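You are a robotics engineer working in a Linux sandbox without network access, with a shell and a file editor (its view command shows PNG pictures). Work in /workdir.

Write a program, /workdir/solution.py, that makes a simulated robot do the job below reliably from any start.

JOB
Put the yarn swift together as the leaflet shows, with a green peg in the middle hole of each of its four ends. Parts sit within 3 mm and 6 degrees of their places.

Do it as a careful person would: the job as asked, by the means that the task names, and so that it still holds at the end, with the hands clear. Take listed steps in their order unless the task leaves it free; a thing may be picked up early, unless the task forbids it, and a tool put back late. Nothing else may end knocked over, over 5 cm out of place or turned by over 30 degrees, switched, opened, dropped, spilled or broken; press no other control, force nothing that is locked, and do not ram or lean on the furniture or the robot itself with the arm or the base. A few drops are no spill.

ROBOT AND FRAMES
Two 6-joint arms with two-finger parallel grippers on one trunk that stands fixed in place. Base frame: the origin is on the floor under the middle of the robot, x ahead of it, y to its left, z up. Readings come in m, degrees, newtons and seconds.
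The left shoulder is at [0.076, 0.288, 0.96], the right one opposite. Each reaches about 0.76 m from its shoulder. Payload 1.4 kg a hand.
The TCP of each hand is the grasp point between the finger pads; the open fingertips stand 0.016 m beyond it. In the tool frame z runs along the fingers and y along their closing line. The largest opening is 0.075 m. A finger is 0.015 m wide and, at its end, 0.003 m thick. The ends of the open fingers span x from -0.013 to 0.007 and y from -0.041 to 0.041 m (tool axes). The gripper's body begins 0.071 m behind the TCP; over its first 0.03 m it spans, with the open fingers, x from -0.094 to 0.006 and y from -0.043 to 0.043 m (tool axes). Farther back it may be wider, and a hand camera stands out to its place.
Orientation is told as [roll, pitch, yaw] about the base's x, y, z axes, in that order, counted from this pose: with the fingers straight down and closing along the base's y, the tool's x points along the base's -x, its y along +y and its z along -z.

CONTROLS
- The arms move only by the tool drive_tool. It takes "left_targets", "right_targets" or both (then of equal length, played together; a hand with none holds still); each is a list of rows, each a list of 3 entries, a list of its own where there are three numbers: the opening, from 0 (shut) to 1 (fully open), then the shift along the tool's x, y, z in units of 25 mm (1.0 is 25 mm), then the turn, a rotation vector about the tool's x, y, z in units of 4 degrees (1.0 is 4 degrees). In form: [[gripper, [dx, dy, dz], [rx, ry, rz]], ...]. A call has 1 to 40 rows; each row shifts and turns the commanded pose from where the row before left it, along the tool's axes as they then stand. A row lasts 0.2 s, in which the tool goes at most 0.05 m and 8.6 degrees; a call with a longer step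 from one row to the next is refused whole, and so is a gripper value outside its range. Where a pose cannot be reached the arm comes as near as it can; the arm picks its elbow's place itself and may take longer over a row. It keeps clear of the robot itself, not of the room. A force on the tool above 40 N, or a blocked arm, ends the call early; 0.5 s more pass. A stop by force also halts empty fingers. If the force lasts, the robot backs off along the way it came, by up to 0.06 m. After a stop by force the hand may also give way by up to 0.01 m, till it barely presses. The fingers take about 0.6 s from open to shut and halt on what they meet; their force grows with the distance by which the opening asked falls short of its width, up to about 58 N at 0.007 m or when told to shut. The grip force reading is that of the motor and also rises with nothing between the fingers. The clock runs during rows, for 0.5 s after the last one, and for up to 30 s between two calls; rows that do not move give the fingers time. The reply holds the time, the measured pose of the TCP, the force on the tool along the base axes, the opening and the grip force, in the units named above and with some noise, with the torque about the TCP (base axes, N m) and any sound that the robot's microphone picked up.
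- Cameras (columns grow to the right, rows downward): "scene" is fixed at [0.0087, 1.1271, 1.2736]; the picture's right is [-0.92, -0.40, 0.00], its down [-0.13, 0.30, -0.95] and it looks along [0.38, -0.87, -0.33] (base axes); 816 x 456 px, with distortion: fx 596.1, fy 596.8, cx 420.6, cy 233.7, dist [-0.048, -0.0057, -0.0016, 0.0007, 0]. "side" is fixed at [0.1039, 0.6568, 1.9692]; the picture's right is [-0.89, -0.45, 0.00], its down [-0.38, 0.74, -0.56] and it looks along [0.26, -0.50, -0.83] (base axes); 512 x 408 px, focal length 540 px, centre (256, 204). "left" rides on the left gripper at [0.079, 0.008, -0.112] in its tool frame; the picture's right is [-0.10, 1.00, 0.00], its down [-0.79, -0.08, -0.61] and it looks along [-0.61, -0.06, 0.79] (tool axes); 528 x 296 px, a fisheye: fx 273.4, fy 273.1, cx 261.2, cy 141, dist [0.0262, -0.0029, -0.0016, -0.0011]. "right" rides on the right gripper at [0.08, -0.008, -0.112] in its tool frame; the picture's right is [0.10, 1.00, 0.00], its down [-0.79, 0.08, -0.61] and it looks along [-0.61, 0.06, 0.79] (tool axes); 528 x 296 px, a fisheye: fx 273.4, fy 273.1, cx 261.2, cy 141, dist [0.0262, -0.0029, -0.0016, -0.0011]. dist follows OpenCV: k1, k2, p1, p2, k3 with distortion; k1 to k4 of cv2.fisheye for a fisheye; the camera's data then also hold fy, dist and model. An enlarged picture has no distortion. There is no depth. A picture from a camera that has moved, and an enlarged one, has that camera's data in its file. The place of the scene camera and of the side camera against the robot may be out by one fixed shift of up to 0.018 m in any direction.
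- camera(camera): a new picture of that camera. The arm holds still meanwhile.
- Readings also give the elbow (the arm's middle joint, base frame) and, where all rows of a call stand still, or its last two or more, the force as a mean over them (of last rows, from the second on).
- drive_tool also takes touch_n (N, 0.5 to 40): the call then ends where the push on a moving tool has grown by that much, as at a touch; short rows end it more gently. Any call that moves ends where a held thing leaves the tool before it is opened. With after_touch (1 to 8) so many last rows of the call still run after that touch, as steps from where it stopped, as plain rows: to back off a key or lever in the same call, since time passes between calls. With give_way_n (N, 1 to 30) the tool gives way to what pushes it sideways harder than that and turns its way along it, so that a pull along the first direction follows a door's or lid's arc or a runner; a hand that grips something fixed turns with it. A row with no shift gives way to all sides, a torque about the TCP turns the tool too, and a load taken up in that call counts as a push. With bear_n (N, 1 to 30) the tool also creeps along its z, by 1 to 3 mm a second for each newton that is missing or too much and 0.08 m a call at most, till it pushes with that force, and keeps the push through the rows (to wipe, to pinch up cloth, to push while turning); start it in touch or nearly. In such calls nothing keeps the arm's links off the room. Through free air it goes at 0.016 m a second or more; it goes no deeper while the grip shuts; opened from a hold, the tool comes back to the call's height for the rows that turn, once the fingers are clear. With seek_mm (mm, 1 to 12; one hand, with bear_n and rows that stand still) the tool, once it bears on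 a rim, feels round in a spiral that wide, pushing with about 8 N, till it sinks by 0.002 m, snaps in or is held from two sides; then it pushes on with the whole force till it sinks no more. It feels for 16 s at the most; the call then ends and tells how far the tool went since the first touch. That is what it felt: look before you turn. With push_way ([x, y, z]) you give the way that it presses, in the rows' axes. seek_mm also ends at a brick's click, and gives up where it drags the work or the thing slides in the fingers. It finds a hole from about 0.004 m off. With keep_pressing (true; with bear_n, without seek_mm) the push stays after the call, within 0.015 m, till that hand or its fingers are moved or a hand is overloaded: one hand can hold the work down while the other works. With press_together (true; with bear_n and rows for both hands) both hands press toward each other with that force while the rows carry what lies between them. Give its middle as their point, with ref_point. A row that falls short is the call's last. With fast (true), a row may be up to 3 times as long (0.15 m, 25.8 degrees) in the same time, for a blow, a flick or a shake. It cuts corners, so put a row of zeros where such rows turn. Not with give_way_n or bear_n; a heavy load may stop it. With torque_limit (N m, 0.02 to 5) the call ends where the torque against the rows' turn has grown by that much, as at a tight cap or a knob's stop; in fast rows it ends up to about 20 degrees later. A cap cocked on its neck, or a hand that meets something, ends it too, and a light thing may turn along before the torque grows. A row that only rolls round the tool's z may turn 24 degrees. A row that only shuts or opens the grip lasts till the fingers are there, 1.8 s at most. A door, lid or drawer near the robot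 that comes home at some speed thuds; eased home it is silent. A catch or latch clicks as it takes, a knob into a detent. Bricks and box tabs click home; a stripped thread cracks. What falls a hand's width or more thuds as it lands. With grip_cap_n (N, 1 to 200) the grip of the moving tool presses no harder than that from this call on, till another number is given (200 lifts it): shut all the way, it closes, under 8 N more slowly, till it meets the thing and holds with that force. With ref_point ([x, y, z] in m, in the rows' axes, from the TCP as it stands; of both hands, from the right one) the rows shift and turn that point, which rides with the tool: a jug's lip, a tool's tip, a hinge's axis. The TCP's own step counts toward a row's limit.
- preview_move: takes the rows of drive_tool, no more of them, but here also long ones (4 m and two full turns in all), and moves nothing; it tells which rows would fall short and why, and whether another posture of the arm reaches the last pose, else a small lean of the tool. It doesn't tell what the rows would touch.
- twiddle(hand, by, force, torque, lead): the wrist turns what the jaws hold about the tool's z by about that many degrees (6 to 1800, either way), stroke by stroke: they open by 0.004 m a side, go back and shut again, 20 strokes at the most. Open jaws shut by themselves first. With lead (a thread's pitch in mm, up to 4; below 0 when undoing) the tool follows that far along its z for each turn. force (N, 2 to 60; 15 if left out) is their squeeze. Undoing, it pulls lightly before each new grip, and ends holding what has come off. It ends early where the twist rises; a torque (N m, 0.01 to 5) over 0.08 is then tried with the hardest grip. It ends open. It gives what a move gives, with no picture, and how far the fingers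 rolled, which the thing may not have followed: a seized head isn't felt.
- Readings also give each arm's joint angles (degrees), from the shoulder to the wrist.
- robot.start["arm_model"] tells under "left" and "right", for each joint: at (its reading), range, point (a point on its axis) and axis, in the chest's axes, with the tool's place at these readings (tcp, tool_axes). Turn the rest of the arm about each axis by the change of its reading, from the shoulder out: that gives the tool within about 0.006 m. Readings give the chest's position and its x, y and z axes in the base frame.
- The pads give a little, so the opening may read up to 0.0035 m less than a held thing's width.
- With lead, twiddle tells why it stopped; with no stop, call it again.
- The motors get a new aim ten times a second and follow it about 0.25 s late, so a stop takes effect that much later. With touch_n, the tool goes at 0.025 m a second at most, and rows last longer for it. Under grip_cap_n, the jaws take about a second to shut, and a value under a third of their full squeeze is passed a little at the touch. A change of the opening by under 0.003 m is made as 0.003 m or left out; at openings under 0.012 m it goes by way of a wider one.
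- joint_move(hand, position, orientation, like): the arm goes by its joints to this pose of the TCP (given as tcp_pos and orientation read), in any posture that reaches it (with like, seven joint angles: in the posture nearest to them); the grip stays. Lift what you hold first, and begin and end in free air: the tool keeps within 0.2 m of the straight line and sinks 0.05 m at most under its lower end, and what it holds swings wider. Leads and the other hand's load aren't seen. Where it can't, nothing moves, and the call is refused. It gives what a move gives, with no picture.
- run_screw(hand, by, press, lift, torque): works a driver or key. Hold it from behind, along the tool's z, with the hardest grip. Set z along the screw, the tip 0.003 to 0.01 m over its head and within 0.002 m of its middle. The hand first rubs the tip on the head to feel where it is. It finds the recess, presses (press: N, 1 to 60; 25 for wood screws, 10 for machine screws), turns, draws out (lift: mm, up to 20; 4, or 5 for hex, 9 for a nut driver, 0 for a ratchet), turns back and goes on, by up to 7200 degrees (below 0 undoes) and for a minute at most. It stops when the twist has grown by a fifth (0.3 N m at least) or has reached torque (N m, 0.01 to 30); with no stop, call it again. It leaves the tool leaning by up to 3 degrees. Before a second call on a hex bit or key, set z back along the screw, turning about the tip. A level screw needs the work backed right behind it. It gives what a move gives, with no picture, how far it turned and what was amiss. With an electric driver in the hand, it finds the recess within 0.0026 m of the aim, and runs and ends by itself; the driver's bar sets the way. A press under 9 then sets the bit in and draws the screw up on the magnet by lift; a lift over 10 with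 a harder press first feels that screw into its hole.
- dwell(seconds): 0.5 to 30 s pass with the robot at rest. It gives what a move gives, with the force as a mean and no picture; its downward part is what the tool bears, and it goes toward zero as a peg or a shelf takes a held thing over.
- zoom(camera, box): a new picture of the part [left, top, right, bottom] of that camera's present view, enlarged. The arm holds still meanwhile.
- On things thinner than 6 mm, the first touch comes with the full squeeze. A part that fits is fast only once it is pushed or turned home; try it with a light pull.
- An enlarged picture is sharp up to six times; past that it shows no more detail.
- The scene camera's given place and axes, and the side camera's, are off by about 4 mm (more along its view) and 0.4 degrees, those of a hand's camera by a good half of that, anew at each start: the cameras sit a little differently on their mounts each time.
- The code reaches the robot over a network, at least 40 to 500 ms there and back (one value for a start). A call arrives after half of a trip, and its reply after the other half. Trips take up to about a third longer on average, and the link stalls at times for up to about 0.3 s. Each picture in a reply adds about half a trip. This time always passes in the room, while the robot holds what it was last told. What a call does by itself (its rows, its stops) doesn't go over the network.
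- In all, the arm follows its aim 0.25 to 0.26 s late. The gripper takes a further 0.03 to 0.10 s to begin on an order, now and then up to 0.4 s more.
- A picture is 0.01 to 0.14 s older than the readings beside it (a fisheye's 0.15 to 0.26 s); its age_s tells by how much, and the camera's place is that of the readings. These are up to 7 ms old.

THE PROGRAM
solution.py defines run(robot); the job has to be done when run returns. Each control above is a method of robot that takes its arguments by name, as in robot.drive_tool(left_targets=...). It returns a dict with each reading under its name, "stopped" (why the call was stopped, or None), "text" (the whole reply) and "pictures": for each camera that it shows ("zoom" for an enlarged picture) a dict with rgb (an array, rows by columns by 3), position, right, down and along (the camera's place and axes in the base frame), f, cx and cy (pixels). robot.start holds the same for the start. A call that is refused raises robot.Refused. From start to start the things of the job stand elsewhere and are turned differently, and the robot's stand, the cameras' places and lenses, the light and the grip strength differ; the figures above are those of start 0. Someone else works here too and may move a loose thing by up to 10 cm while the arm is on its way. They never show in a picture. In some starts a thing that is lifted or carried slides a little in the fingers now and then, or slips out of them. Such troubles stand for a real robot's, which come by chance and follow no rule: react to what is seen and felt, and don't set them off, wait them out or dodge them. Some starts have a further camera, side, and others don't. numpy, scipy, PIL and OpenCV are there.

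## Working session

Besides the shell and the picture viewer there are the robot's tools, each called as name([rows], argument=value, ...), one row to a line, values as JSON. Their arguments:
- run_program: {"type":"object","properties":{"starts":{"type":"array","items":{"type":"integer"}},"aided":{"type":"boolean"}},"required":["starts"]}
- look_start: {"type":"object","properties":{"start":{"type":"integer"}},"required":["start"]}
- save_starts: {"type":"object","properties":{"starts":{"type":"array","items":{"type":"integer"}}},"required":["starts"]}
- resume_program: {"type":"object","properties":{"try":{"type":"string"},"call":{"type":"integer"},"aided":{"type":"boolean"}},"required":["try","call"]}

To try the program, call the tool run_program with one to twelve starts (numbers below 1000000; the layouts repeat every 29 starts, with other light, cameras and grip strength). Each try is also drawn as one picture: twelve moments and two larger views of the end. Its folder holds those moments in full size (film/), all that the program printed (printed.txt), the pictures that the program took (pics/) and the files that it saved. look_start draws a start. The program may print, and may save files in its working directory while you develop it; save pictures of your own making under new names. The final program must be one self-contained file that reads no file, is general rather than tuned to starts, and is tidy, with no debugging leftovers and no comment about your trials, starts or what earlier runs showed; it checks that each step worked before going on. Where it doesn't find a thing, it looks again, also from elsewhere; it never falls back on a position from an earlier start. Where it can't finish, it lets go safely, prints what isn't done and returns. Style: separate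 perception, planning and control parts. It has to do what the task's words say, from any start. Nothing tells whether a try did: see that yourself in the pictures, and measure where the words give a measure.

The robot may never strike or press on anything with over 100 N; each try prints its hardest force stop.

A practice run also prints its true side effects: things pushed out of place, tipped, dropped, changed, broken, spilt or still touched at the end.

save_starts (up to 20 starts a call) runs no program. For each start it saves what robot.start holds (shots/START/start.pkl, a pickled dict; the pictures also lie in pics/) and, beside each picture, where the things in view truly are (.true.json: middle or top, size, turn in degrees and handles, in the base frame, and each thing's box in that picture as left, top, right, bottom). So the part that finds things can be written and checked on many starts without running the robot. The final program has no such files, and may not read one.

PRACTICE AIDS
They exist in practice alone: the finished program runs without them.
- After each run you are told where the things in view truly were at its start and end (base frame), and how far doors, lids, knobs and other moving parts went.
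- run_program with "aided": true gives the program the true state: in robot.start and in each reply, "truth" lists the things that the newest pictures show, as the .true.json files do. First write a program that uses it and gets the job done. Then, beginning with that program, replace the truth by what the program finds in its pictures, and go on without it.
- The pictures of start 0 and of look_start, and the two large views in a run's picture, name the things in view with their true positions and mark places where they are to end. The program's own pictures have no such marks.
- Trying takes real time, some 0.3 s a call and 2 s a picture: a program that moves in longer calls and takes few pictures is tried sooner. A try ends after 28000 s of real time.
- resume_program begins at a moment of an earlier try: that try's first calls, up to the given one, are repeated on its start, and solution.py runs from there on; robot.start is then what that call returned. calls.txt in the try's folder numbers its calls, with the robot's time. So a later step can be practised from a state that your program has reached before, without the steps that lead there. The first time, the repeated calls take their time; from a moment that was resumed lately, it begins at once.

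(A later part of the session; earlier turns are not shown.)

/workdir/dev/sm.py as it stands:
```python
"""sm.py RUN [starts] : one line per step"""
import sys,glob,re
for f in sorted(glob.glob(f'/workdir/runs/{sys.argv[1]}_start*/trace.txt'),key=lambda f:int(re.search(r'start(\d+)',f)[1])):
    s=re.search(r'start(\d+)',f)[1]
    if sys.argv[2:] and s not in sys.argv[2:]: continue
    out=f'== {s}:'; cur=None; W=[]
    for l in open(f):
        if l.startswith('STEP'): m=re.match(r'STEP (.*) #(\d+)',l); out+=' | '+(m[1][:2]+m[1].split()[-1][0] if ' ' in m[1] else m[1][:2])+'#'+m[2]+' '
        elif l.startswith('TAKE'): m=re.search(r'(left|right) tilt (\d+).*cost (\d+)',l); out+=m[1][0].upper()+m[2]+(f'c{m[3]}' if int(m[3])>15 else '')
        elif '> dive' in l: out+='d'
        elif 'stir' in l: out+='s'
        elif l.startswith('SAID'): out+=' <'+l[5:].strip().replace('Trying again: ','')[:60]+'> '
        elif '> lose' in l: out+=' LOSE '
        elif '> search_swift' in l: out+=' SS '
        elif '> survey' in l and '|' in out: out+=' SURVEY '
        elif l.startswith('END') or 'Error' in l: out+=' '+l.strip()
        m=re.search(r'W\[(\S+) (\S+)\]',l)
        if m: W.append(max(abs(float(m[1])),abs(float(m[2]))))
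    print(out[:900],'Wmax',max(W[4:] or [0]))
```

run_program(starts=[35,60,64,65,68,69,70,71,72,73,74,75], aided=true)

```text
start 35: the program ran to its end; ended at 617 s after 376 calls; force stops 0; side effects: none; picture: runs/046_start35/film.png
truly, at the start (base frame, m): swift base middle [0.49, 0.051, 0.77], turned -37.0 degrees; dark cross foot middle [0.444, 0.331, 0.763], turned -11.0 degrees; bearing disc middle [0.582, -0.154, 0.752], turned -4.0 degrees; swift arm middle [0.458, 0.409, 0.763], turned -11.0 degrees; swift arm middle [0.473, 0.488, 0.763], turned -11.0 degrees; green yarn peg middle [0.344, -0.16, 0.798], turned -90.0 degrees; green yarn peg middle [0.345, -0.26, 0.798], turned -90.0 degrees; green yarn peg middle [0.444, -0.159, 0.798], turned -90.0 degrees; green yarn peg middle [0.445, -0.259, 0.798], turned -90.0 degrees; closet door middle [0.327, -0.616, 1.056], slid to 0.88 (shut 0.0, open 0.88); swift bar board middle [0.458, 0.409, 0.747], turned -101.0 degrees; swift peg board middle [0.445, -0.219, 0.752], turned -90.0 degrees
truly, at the end (base frame, m): swift base middle [0.393, 0.045, 0.77], turned -59.0 degrees; dark cross foot middle [0.393, 0.045, 0.749], turned 31.0 degrees; bearing disc middle [0.393, 0.045, 0.764], turned 41.0 degrees; swift arm middle [0.393, 0.045, 0.779], turned -58.0 degrees; swift arm middle [0.393, 0.045, 0.779], turned 32.0 degrees; green yarn peg middle [0.482, 0.101, 0.822], turned 3.0 degrees; green yarn peg middle [0.449, -0.044, 0.822], turned -60.0 degrees; green yarn peg middle [0.337, 0.134, 0.822], turned -43.0 degrees; green yarn peg middle [0.304, -0.01, 0.822], turned -43.0 degrees; closet door middle [0.327, -0.616, 1.056], slid to 0.88 (shut 0.0, open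 0.88); swift bar board middle [0.459, 0.409, 0.747], turned -101.0 degrees; swift peg board middle [0.443, -0.22, 0.752], turned -90.0 degrees
truly, parts that move: closet door slides from 0 (shut) to 880 (open) mm: 880 at the start, 880 to 880 on the way, 880 at the end
Trying again: the base is not where it was.
The yarn swift is together.

start 60: the program ran to its end; ended at 810 s after 537 calls; force stops 0; side effects: none; picture: runs/046_start60/film.png
truly, at the start (base frame, m): swift base middle [0.541, 0.052, 0.77], turned 13.0 degrees; dark cross foot middle [0.491, 0.337, 0.763], turned 1.0 degrees; bearing disc middle [0.57, -0.18, 0.752], turned 65.0 degrees; swift arm middle [0.49, 0.417, 0.763], turned 1.0 degrees; swift arm middle [0.488, 0.497, 0.763], turned 1.0 degrees; green yarn peg middle [0.402, -0.13, 0.798], turned -91.0 degrees; green yarn peg middle [0.4, -0.23, 0.798], turned -91.0 degrees; green yarn peg middle [0.502, -0.132, 0.798], turned -91.0 degrees; green yarn peg middle [0.5, -0.232, 0.798], turned -91.0 degrees; closet door middle [0.377, -0.616, 1.056], slid to 0.88 (shut 0.0, open 0.88); swift bar board middle [0.49, 0.417, 0.747], turned -89.0 degrees; swift peg board middle [0.501, -0.192, 0.752], turned -91.0 degrees
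truly, at the end (base frame, m): swift base middle [0.552, 0.04, 0.77], turned 13.0 degrees; dark cross foot middle [0.551, 0.04, 0.752], turned -77.0 degrees; bearing disc middle [0.552, 0.04, 0.767], turned 108.0 degrees; swift arm middle [0.552, 0.04, 0.782], turned 13.0 degrees; swift arm middle [0.552, 0.04, 0.782], turned -77.0 degrees; green yarn peg middle [0.529, 0.144, 0.822], turned -46.0 degrees; green yarn peg middle [0.654, 0.065, 0.825], turned -48.0 degrees; green yarn peg middle [0.45, 0.019, 0.826], turned -79.0 degrees; green yarn peg middle [0.575, -0.061, 0.828], turned -93.0 degrees; closet door middle [0.377, -0.616, 1.056], slid to 0.88 (shut 0.0, open 0.88); swift bar board middle [0.49, 0.417, 0.747], turned -89.0 degrees; swift peg board middle [0.5, -0.192, 0.752], turned -91.0 degrees
truly, parts that move: closet door slides from 0 (shut) to 880 (open) mm: 880 at the start, 880 to 880 on the way, 880 at the end
The yarn swift is together.

start 64: the program ran to its end; ended at 948 s after 490 calls; force stops 0; side effects: none; picture: runs/046_start64/film.png
truly, at the start (base frame, m): swift base middle [0.49, 0.051, 0.77], turned -37.0 degrees; dark cross foot middle [0.444, 0.331, 0.763], turned -11.0 degrees; bearing disc middle [0.582, -0.154, 0.752], turned -4.0 degrees; swift arm middle [0.458, 0.409, 0.763], turned -11.0 degrees; swift arm middle [0.473, 0.488, 0.763], turned -11.0 degrees; green yarn peg middle [0.344, -0.16, 0.798], turned -90.0 degrees; green yarn peg middle [0.345, -0.26, 0.798], turned -90.0 degrees; green yarn peg middle [0.444, -0.159, 0.798], turned -90.0 degrees; green yarn peg middle [0.445, -0.259, 0.798], turned -90.0 degrees; swift peg board middle [0.445, -0.219, 0.752], turned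 -90.0 degrees; swift bar board middle [0.458, 0.409, 0.747], turned -101.0 degrees
truly, at the end (base frame, m): swift base middle [0.435, 0.072, 0.77], turned 0.0 degrees; dark cross foot middle [0.435, 0.072, 0.749], turned -90.0 degrees; bearing disc middle [0.435, 0.072, 0.764], turned 40.0 degrees; swift arm middle [0.435, 0.072, 0.779], turned -89.0 degrees; swift arm middle [0.435, 0.072, 0.779], turned -178.0 degrees; green yarn peg middle [0.686, 0.178, 0.748], turned -168.0 degrees; green yarn peg middle [0.497, -0.024, 0.756], turned -93.0 degrees; green yarn peg middle [0.178, 0.006, 0.054], turned 166.0 degrees; green yarn peg middle [0.437, -0.033, 0.822], turned 28.0 degrees; closet door middle [0.327, -0.616, 1.056], slid to 0.88 (shut 0.0, open 0.88); swift bar board middle [0.458, 0.409, 0.747], turned -101.0 degrees; swift peg board middle [0.444, -0.22, 0.752], turned -90.0 degrees
truly, parts that move: closet door slides from 0 (shut) to 880 (open) mm: 880 at the start, 880 to 880 on the way, 880 at the end
Trying again: the swift is not where it was.
Trying again: the swift is not where it was.
Not finished: the third peg is out of reach.

start 65: the program ran to its end; ended at 330 s after 170 calls; force stops 0; side effects: none; picture: runs/046_start65/film.png
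truly, at the start (base frame, m): swift base middle [0.494, 0.075, 0.77], turned 46.0 degrees; dark cross foot middle [0.4, 0.28, 0.763], turned 5.0 degrees; bearing disc middle [0.521, -0.293, 0.752], turned 179.0 degrees; swift arm middle [0.393, 0.36, 0.763], turned 5.0 degrees; swift arm middle [0.385, 0.44, 0.763], turned 5.0 degrees; green yarn peg middle [0.315, -0.208, 0.798], turned -87.0 degrees; green yarn peg middle [0.32, -0.308, 0.798], turned -87.0 degrees; green yarn peg middle [0.415, -0.203, 0.798], turned -87.0 degrees; green yarn peg middle [0.42, -0.303, 0.798], turned -87.0 degrees; swift peg board middle [0.418, -0.263, 0.752], turned -87.0 degrees; swift bar board middle [0.393, 0.36, 0.747], turned -85.0 degrees; yarn swift leaflet middle [0.723, 0.026, 0.873], turned -87.0 degrees
truly, at the end (base frame, m): swift base middle [0.362, -0.001, 0.77], turned 60.0 degrees; dark cross foot middle [0.362, -0.002, 0.749], turned -30.0 degrees; bearing disc middle [0.362, -0.001, 0.764], turned 152.0 degrees; swift arm middle [0.392, 0.363, 0.763], turned 4.0 degrees; swift arm middle [0.385, 0.44, 0.763], turned 5.0 degrees; green yarn peg middle [0.315, -0.208, 0.798], turned -87.0 degrees; green yarn peg middle [0.32, -0.308, 0.798], turned -87.0 degrees; green yarn peg middle [0.415, -0.203, 0.798], turned -87.0 degrees; green yarn peg middle [0.42, -0.303, 0.798], turned -87.0 degrees; swift bar board middle [0.393, 0.36, 0.747], turned -85.0 degrees; closet door middle [0.277, -0.666, 1.056], slid to 0.88 (shut 0.0, open 0.88); swift peg board middle [0.418, -0.263, 0.752], turned -87.0 degrees
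truly, parts that move: closet door slides from 0 (shut) to 880 (open) mm: 880 at the start, 880 to 880 on the way, 880 at the end
Trying again: the lower arm cannot be made out between the fingers.
Trying again: the lower arm cannot be made out between the fingers.
Trying again: the lower arm cannot be made out between the fingers.
Trying again: the lower arm cannot be made out between the fingers.
Trying again: the lower arm cannot be made out between the fingers.
Trying again: the lower arm cannot be made out between the fingers.
Trying again: the lower arm cannot be made out between the fingers.
Trying again: the lower arm cannot be made out between the fingers.
Trying again: the lower arm cannot be made out between the fingers.
Trying again: the lower arm cannot be made out between the fingers.
Trying again: the lower arm cannot be made out between the fingers.
Trying again: the lower arm cannot be made out between the fingers.
Not finished: the lower arm does not sit in its place.

start 68: the program ran to its end; ended at 574 s after 342 calls; force stops 0; side effects: none; picture: runs/046_start68/film.png
truly, at the start (base frame, m): swift base middle [0.35, -0.062, 0.77], turned -98.0 degrees; dark cross foot middle [0.388, 0.149, 0.763], turned 1.0 degrees; bearing disc middle [0.538, -0.352, 0.752], turned 51.0 degrees; swift arm middle [0.387, 0.229, 0.763], turned 1.0 degrees; swift arm middle [0.386, 0.309, 0.763], turned 1.0 degrees; green yarn peg middle [0.32, -0.353, 0.798], turned -85.0 degrees; green yarn peg middle [0.329, -0.452, 0.798], turned -85.0 degrees; green yarn peg middle [0.419, -0.344, 0.798], turned -85.0 degrees; green yarn peg middle [0.428, -0.444, 0.798], turned -85.0 degrees; swift peg board middle [0.425, -0.404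, 0.752], turned -85.0 degrees; swift bar board middle [0.387, 0.229, 0.747], turned -89.0 degrees; yarn swift leaflet middle [0.684, 0.0, 0.873], turned -85.0 degrees; closet door middle [0.277, -0.816, 1.056], slid to 0.88 (shut 0.0, open 0.88)
truly, at the end (base frame, m): swift base middle [0.348, -0.065, 0.77], turned -97.0 degrees; dark cross foot middle [0.348, -0.065, 0.749], turned -7.0 degrees; bearing disc middle [0.348, -0.065, 0.764], turned 115.0 degrees; swift arm middle [0.348, -0.066, 0.779], turned -97.0 degrees; swift arm middle [0.348, -0.066, 0.779], turned -7.0 degrees; green yarn peg middle [0.452, -0.078, 0.822], turned -52.0 degrees; green yarn peg middle [0.335, -0.17, 0.822], turned -28.0 degrees; green yarn peg middle [0.361, 0.039, 0.822], turned -30.0 degrees; green yarn peg middle [0.243, -0.054, 0.822], turned -15.0 degrees; swift bar board middle [0.387, 0.229, 0.747], turned -89.0 degrees; swift peg board middle [0.423, -0.404, 0.752], turned -85.0 degrees
truly, parts that move: closet door slides from 0 (shut) to 880 (open) mm: 880 at the start, 880 to 880 on the way, 880 at the end
The yarn swift is together.

start 69: the program ran to its end; ended at 659 s after 416 calls; force stops 0; side effects: none; picture: runs/046_start69/film.png
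truly, at the start (base frame, m): swift base middle [0.575, -0.043, 0.77], turned -118.0 degrees; dark cross foot middle [0.569, 0.204, 0.763], turned 4.0 degrees; bearing disc middle [0.775, -0.391, 0.746], turned 41.0 degrees; swift arm middle [0.563, 0.283, 0.763], turned 4.0 degrees; swift arm middle [0.558, 0.363, 0.763], turned 4.0 degrees; green yarn peg middle [0.442, -0.311, 0.798], turned -92.0 degrees; green yarn peg middle [0.439, -0.411, 0.798], turned -92.0 degrees; green yarn peg middle [0.542, -0.315, 0.798], turned -92.0 degrees; green yarn peg middle [0.539, -0.415, 0.798], turned -92.0 degrees; swift peg board middle [0.54, -0.375, 0.752], turned -92.0 degrees; swift bar board middle [0.563, 0.283, 0.747], turned -86.0 degrees
truly, at the end (base frame, m): swift base middle [0.511, -0.045, 0.77], turned -180.0 degrees; dark cross foot middle [0.512, -0.045, 0.749], turned -90.0 degrees; bearing disc middle [0.512, -0.045, 0.764], turned 87.0 degrees; swift arm middle [0.512, -0.045, 0.779], turned -1.0 degrees; swift arm middle [0.511, -0.045, 0.779], turned -91.0 degrees; green yarn peg middle [0.407, -0.043, 0.822], turned -50.0 degrees; green yarn peg middle [0.509, -0.149, 0.822], turned -64.0 degrees; green yarn peg middle [0.513, 0.061, 0.822], turned -18.0 degrees; green yarn peg middle [0.616, -0.047, 0.822], turned -17.0 degrees; swift peg board middle [0.538, -0.375, 0.752], turned -92.0 degrees; swift bar board middle [0.563, 0.284, 0.747], turned -86.0 degrees
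truly, parts that move: closet door slides from 0 (shut) to 880 (open) mm: 880 at the start, 880 to 880 on the way, 880 at the end
The yarn swift is together.

start 70: the program ran to its end; ended at 487 s after 346 calls; force stops 0; side effects: none; picture: runs/046_start70/film.png
truly, at the start (base frame, m): swift base middle [0.438, 0.037, 0.77], turned 10.0 degrees; dark cross foot middle [0.436, 0.238, 0.763], turned 0.0 degrees; bearing disc middle [0.606, -0.195, 0.752], turned 154.0 degrees; swift arm middle [0.435, 0.318, 0.763], turned 0.0 degrees; swift arm middle [0.435, 0.398, 0.763], turned 0.0 degrees; green yarn peg middle [0.355, -0.27, 0.798], turned -85.0 degrees; green yarn peg middle [0.363, -0.369, 0.798], turned -85.0 degrees; green yarn peg middle [0.455, -0.262, 0.798], turned -85.0 degrees; green yarn peg middle [0.462, -0.361, 0.798], turned -85.0 degrees; swift bar board middle [0.435, 0.318, 0.747], turned -90.0 degrees; swift peg board middle [0.459, -0.321, 0.752], turned -85.0 degrees
truly, at the end (base frame, m): swift base middle [0.439, 0.038, 0.77], turned 10.0 degrees; dark cross foot middle [0.439, 0.038, 0.749], turned -80.0 degrees; bearing disc middle [0.439, 0.038, 0.764], turned -150.0 degrees; swift arm middle [0.439, 0.037, 0.779], turned 10.0 degrees; swift arm middle [0.439, 0.038, 0.779], turned -80.0 degrees; green yarn peg middle [0.542, 0.056, 0.822], turned 1.0 degrees; green yarn peg middle [0.458, -0.066, 0.822], turned -46.0 degrees; green yarn peg middle [0.42, 0.141, 0.822], turned 2.0 degrees; green yarn peg middle [0.335, 0.019, 0.822], turned -30.0 degrees; swift bar board middle [0.435, 0.318, 0.747], turned -90.0 degrees; swift peg board middle [0.458, -0.322, 0.752], turned -85.0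 degrees; closet door middle [0.327, -0.716, 1.056], slid to 0.88 (shut 0.0, open 0.88)
truly, parts that move: closet door slides from 0 (shut) to 880 (open) mm: 880 at the start, 880 to 880 on the way, 880 at the end
The yarn swift is together.

start 71: the program ran to its end; ended at 535 s after 343 calls; force stops 0; side effects: none; picture: runs/046_start71/film.png
truly, at the start (base frame, m): swift base middle [0.446, 0.01, 0.77], turned 0.0 degrees; dark cross foot middle [0.488, 0.238, 0.763], turned 2.0 degrees; bearing disc middle [0.609, -0.168, 0.749], turned -88.0 degrees; swift arm middle [0.469, 0.337, 0.763], turned -173.0 degrees; swift arm middle [0.483, 0.398, 0.763], turned 2.0 degrees; green yarn peg middle [0.417, -0.242, 0.798], turned -93.0 degrees; green yarn peg middle [0.412, -0.342, 0.798], turned -93.0 degrees; green yarn peg middle [0.517, -0.247, 0.798], turned -93.0 degrees; green yarn peg middle [0.512, -0.347, 0.798], turned -93.0 degrees; closet door middle [0.377, -0.716, 1.056], slid to 0.88 (shut 0.0, open 0.88); swift bar board middle [0.486, 0.318, 0.747], turned -88.0 degrees; swift peg board middle [0.514, -0.307, 0.752], turned -93.0 degrees
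truly, at the end (base frame, m): swift base middle [0.447, 0.011, 0.77], turned 0.0 degrees; dark cross foot middle [0.447, 0.011, 0.749], turned -90.0 degrees; bearing disc middle [0.447, 0.011, 0.764], turned -60.0 degrees; swift arm middle [0.447, 0.011, 0.779], turned -179.0 degrees; swift arm middle [0.446, 0.011, 0.779], turned -90.0 degrees; green yarn peg middle [0.446, 0.116, 0.822], turned -62.0 degrees; green yarn peg middle [0.552, 0.012, 0.822], turned -77.0 degrees; green yarn peg middle [0.341, 0.01, 0.822], turned -47.0 degrees; green yarn peg middle [0.447, -0.094, 0.822], turned -62.0 degrees; swift bar board middle [0.486, 0.318, 0.747], turned -89.0 degrees; swift peg board middle [0.512, -0.308, 0.752], turned -93.0 degrees; closet door middle [0.377, -0.716, 1.056], slid to 0.88 (shut 0.0, open 0.88)
truly, parts that move: closet door slides from 0 (shut) to 880 (open) mm: 880 at the start, 880 to 880 on the way, 880 at the end
The yarn swift is together.

start 72: the program ran to its end; ended at 669 s after 402 calls; force stops 0; side effects: none; picture: runs/046_start72/film.png
truly, at the start (base frame, m): swift base middle [0.497, 0.041, 0.77], turned -12.0 degrees; dark cross foot middle [0.495, 0.349, 0.763], turned 2.0 degrees; bearing disc middle [0.669, -0.235, 0.752], turned -48.0 degrees; swift arm middle [0.492, 0.429, 0.763], turned 2.0 degrees; swift arm middle [0.489, 0.509, 0.763], turned 2.0 degrees; green yarn peg middle [0.41, -0.138, 0.798], turned -92.0 degrees; green yarn peg middle [0.407, -0.238, 0.798], turned -92.0 degrees; green yarn peg middle [0.51, -0.141, 0.798], turned -92.0 degrees; green yarn peg middle [0.507, -0.241, 0.798], turned -92.0 degrees; closet door middle [0.377, -0.616, 1.056], slid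 to 0.88 (shut 0.0, open 0.88); swift bar board middle [0.492, 0.429, 0.747], turned -88.0 degrees; swift peg board middle [0.508, -0.201, 0.752], turned -92.0 degrees
truly, at the end (base frame, m): swift base middle [0.451, 0.055, 0.77], turned 2.0 degrees; dark cross foot middle [0.451, 0.055, 0.749], turned -88.0 degrees; bearing disc middle [0.452, 0.055, 0.764], turned 25.0 degrees; swift arm middle [0.452, 0.055, 0.779], turned 0.0 degrees; swift arm middle [0.452, 0.055, 0.779], turned -89.0 degrees; green yarn peg middle [0.45, 0.16, 0.822], turned -77.0 degrees; green yarn peg middle [0.557, 0.055, 0.822], turned -11.0 degrees; green yarn peg middle [0.347, 0.054, 0.822], turned -55.0 degrees; green yarn peg middle [0.454, -0.05, 0.822], turned -50.0 degrees; closet door middle [0.377, -0.616, 1.056], slid to 0.88 (shut 0.0, open 0.88); swift bar board middle [0.492, 0.429, 0.747], turned -88.0 degrees; swift peg board middle [0.506, -0.202, 0.752], turned -92.0 degrees
truly, parts that move: closet door slides from 0 (shut) to 880 (open) mm: 880 at the start, 880 to 880 on the way, 880 at the end
The yarn swift is together.

start 73: the program ran to its end; ended at 637 s after 345 calls; force stops 0; side effects: none; picture: runs/046_start73/film.png
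truly, at the start (base frame, m): swift base middle [0.457, 0.047, 0.77], turned 34.0 degrees; dark cross foot middle [0.448, 0.243, 0.763], turned 5.0 degrees; bearing disc middle [0.66, -0.242, 0.746], turned 127.0 degrees; swift arm middle [0.417, 0.33, 0.763], turned 11.0 degrees; swift arm middle [0.433, 0.403, 0.763], turned 5.0 degrees; green yarn peg middle [0.355, -0.255, 0.798], turned -90.0 degrees; green yarn peg middle [0.355, -0.355, 0.798], turned -90.0 degrees; green yarn peg middle [0.455, -0.255, 0.798], turned -90.0 degrees; green yarn peg middle [0.455, -0.355, 0.798], turned -90.0 degrees; swift peg board middle [0.455, -0.315, 0.752], turned -90.0 degrees; swift bar board middle [0.441, 0.323, 0.747], turned -85.0 degrees
truly, at the end (base frame, m): swift base middle [0.405, -0.018, 0.77], turned 15.0 degrees; dark cross foot middle [0.405, -0.017, 0.749], turned -75.0 degrees; bearing disc middle [0.406, -0.018, 0.764], turned 98.0 degrees; swift arm middle [0.405, -0.018, 0.779], turned 15.0 degrees; swift arm middle [0.405, -0.018, 0.779], turned -75.0 degrees; green yarn peg middle [0.506, 0.01, 0.822], turned -29.0 degrees; green yarn peg middle [0.432, -0.12, 0.822], turned -45.0 degrees; green yarn peg middle [0.378, 0.084, 0.822], turned -46.0 degrees; green yarn peg middle [0.304, -0.045, 0.822], turned -32.0 degrees; swift bar board middle [0.441, 0.323, 0.747], turned -85.0 degrees; swift peg board middle [0.454, -0.316, 0.752], turned -90.0 degrees; closet door middle [0.327, -0.716, 1.056], slid to 0.88 (shut 0.0, open 0.88)
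truly, parts that move: closet door slides from 0 (shut) to 880 (open) mm: 880 at the start, 880 to 880 on the way, 880 at the end
The yarn swift is together.

start 74: the program ran to its end; ended at 863 s after 454 calls; force stops 0; side effects: swift peg on the floor; picture: runs/046_start74/film.png
truly, at the start (base frame, m): swift base middle [0.466, 0.01, 0.77], turned -158.0 degrees; dark cross foot middle [0.402, 0.288, 0.763], turned 5.0 degrees; bearing disc middle [0.549, -0.11, 0.746], turned 18.0 degrees; swift arm middle [0.503, 0.375, 0.762], turned -1.0 degrees; swift arm middle [0.389, 0.448, 0.763], turned 5.0 degrees; green yarn peg middle [0.305, -0.205, 0.798], turned -90.0 degrees; green yarn peg middle [0.305, -0.305, 0.798], turned -90.0 degrees; green yarn peg middle [0.405, -0.205, 0.798], turned -90.0 degrees; green yarn peg middle [0.405, -0.305, 0.798], turned -90.0 degrees; swift peg board middle [0.405, -0.265, 0.752], turned -90.0 degrees; swift bar board middle [0.396, 0.368, 0.747], turned -85.0 degrees; yarn swift leaflet middle [0.756, 0.045, 0.873], turned -98.0 degrees
truly, at the end (base frame, m): swift base middle [0.364, 0.013, 0.77], turned -90.0 degrees; dark cross foot middle [0.364, 0.013, 0.749], turned 0.0 degrees; bearing disc middle [0.364, 0.014, 0.764], turned 18.0 degrees; swift arm middle [0.363, 0.013, 0.779], turned -90.0 degrees; swift arm middle [0.363, 0.013, 0.779], turned 0.0 degrees; green yarn peg middle [0.258, 0.013, 0.822], turned 18.0 degrees; green yarn peg middle [0.109, -0.456, 0.008], turned -7.0 degrees; green yarn peg middle [0.364, 0.118, 0.822], turned -45.0 degrees; green yarn peg middle [0.468, 0.013, 0.822], turned -43.0 degrees; swift bar board middle [0.396, 0.368,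 0.747], turned -85.0 degrees; closet door middle [0.277, -0.666, 1.056], slid to 0.88 (shut 0.0, open 0.88); swift peg board middle [0.403, -0.266, 0.752], turned -90.0 degrees
truly, parts that move: closet door slides from 0 (shut) to 880 (open) mm: 880 at the start, 880 to 880 on the way, 880 at the end
Trying again: the right hand was stopped (stopped in row 11 (right hand): the held thing left the tool; the commanded pose is now the measured one).
Not finished: could not find the fourth peg.

start 75: the program ran to its end; ended at 674 s after 398 calls; force stops 0; side effects: swift peg on the floor; picture: runs/046_start75/film.png
truly, at the start (base frame, m): swift base middle [0.598, 0.077, 0.77], turned -75.0 degrees; dark cross foot middle [0.528, 0.355, 0.763], turned 14.0 degrees; bearing disc middle [0.655, -0.209, 0.752], turned 101.0 degrees; swift arm middle [0.508, 0.433, 0.763], turned 14.0 degrees; swift arm middle [0.488, 0.51, 0.763], turned 14.0 degrees; green yarn peg middle [0.396, -0.145, 0.798], turned -93.0 degrees; green yarn peg middle [0.39, -0.245, 0.798], turned -93.0 degrees; green yarn peg middle [0.496, -0.151, 0.798], turned -93.0 degrees; green yarn peg middle [0.49, -0.251, 0.798], turned -93.0 degrees; closet door middle [0.377, -0.616, 1.056], slid to 0.88 (shut 0.0, open 0.88); swift bar board middle [0.508, 0.433, 0.747], turned -76.0 degrees; swift peg board middle [0.492, -0.211, 0.752], turned -93.0 degrees
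truly, at the end (base frame, m): swift base middle [0.429, 0.04, 0.77], turned -5.0 degrees; dark cross foot middle [0.429, 0.04, 0.749], turned -95.0 degrees; bearing disc middle [0.429, 0.04, 0.764], turned 119.0 degrees; swift arm middle [0.429, 0.04, 0.779], turned -64.0 degrees; swift arm middle [0.429, 0.04, 0.779], turned -153.0 degrees; green yarn peg middle [0.758, -0.078, 0.748], turned -175.0 degrees; green yarn peg middle [0.562, -0.028, 0.748], turned 135.0 degrees; green yarn peg middle [0.381, 0.059, 0.008], turned -158.0 degrees; green yarn peg middle [0.385, -0.072, 0.752], turned -147.0 degrees; closet door middle [0.377, -0.616, 1.056], slid to 0.88 (shut 0.0, open 0.88); swift peg board middle [0.492, -0.213, 0.752], turned -93.0 degrees; swift bar board middle [0.508, 0.433, 0.747], turned -76.0 degrees
truly, parts that move: closet door slides from 0 (shut) to 880 (open) mm: 880 at the start, 880 to 880 on the way, 880 at the end
Not finished: the second peg is out of reach.
```

```bash
cd /workdir && ls && wc -l src/*.py && python3 dev/sm.py 046 2>&1 | head -100
```

```text
bak
build.sh
dev
pics
runs
shots
solution.py
src
start0
summ.py
   432 src/a_geometry.py
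   800 src/b_perception.py
   327 src/c_planning.py
   140 src/d_control.py
   643 src/e_job.py
  2342 total
== 35: | ba#12 L15 LOSE  <the base is not where it was.> L15 | crf#38 L15d | di#67 R28c32d | loa#102 L15ds | upa#133 L15d | thp#165 R28 | fop#199 R42c19 | fip#258 R20 | sep#321 R20 <The yarn swift is together.>  END real 1141s cpu 100s calls 376 Wmax 6.0
== 60: | ba#12  | crf#12 L25d | di#65  LOSE R22L28c22d | loa#138 L25d | upa#167 L25d | fip#197 R28 | fop#243 L28 | thp#432 R42 | sep#482 L42c188 SS  <The yarn swift is together.>  END real 1567s cpu 128s calls 537 Wmax 5.0
== 64: | ba#12 L15 | crf#33 L25dd | di#70 R28c31ds | loa#110 L15ds | upa#141 L15d | thp#167 L28 | fop#204 R35 | fip#256 R35 | sep#315 R20 LOSE L80L58c24 <the swift is not where it was.>  SS  <the swift is not where it was.>  SS  SS  LOSE  LOSE  LOSE  | thp#485  <Not finished: the third peg is out of reach.>  END real 1652s cpu 133s calls 490 Wmax 16.0
== 65: | ba#12 R25 | crf#32 L15dss | di#71 R15c21d | loa#106 L15 <the lower arm cannot be made out between the fingers.>  <the lower arm cannot be made out between the fingers.>  <the lower arm cannot be made out between the fingers.>  <the lower arm cannot be made out between the fingers.>  <the lower arm cannot be made out between the fingers.>  <the lower arm cannot be made out between the fingers.>  <the lower arm cannot be made out between the fingers.>  <the lower arm cannot be made out between the fingers.>  <the lower arm cannot be made out between the fingers.>  <the lower arm cannot be made out between the fingers.>  <the lower arm cannot be made out between the fingers.>  <the lower arm cannot be made out between the fingers.>  <Not finished: the lower arm does not sit in its place.>  END real 537s cpu 112s calls 170 Wmax 4.0
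== 68: | ba#12  | crf#12 L15d | di#44 R15c20d | loa#73 L15d | upa#99 L15d | sep#127 R20 | fop#167 R20 | fip#220 R28 | thp#285 R20 <The yarn swift is together.>  END real 1120s cpu 77s calls 342 Wmax 3.0
== 69: | ba#21 R25 | crf#42 L35d | di#71  LOSE  LOSE R47c40R22c21d | loa#150 L25dsd | upa#191 L35d | thp#219 R35 | sep#255 R35 | fop#308 R42c19 | fip#365 R20 <The yarn swift is together.>  END real 1120s cpu 87s calls 416 Wmax 9.0
== 70: | ba#12  | crf#12 L15d | di#43 R28c23d | loa#76 L15d | upa#106 L15ds | sep#137 R35 | thp#179 R42c18 | fip#236 R28 | fop#291 R20 <The yarn swift is together.>  END real 891s cpu 70s calls 346 Wmax 4.0
== 71: | ba#12  | crf#12 L15d | di#41 R28c38d | loa#70 L15ds | upa#106 L15d | fop#136 R35 | thp#178 R35 | fip#225 R42 | sep#280 R20 <The yarn swift is together.>  END real 975s cpu 67s calls 343 Wmax 4.0
== 72: | ba#18 L15 | crf#37 L15d | di#64  LOSE R42L15c19d | loa#121 L15ds | upa#149 L15d | thp#175 L35 | fop#216 R35 | fip#276 R42c21 | sep#329 R20 | sep#379 R20 <The yarn swift is together.>  END real 1130s cpu 104s calls 402 Wmax 3.0
== 73: | ba#15 R15 | crf#34 L15ds | di#69 R28c31d | loa#100 L15d | upa#126 L15d | thp#152 R20 | fop#196 R28 | sep#247 R20 | fip#296 R20 <The yarn swift is together.>  END real 1117s cpu 81s calls 345 Wmax 3.0
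== 74: | ba#12 R15 | crf#32 L15d | di#63 R22c21d | loa#96 L15ds | upa#129 L15d | fip#157 R28 | sep#207 R35 | thp#254 R28 | fop#309 R10 <the right hand was stopped (stopped in row 11 (right hand): >  LOSE  SURVEY  <Not finished: could not find the fourth peg.>  END real 1049s cpu 106s calls 454 Wmax 6.0
== 75: | ba#15 L35 | crf#35 L15d | di#62 R28c59d | loa#95 L15ds | upa#128 L15d | fip#166 L35 | thp#211 R35 | fop#279 R42 | sep#334 R20 LOSE  <Not finished: the second peg is out of reach.>  END real 1310s cpu 129s calls 398 Wmax 7.0
```

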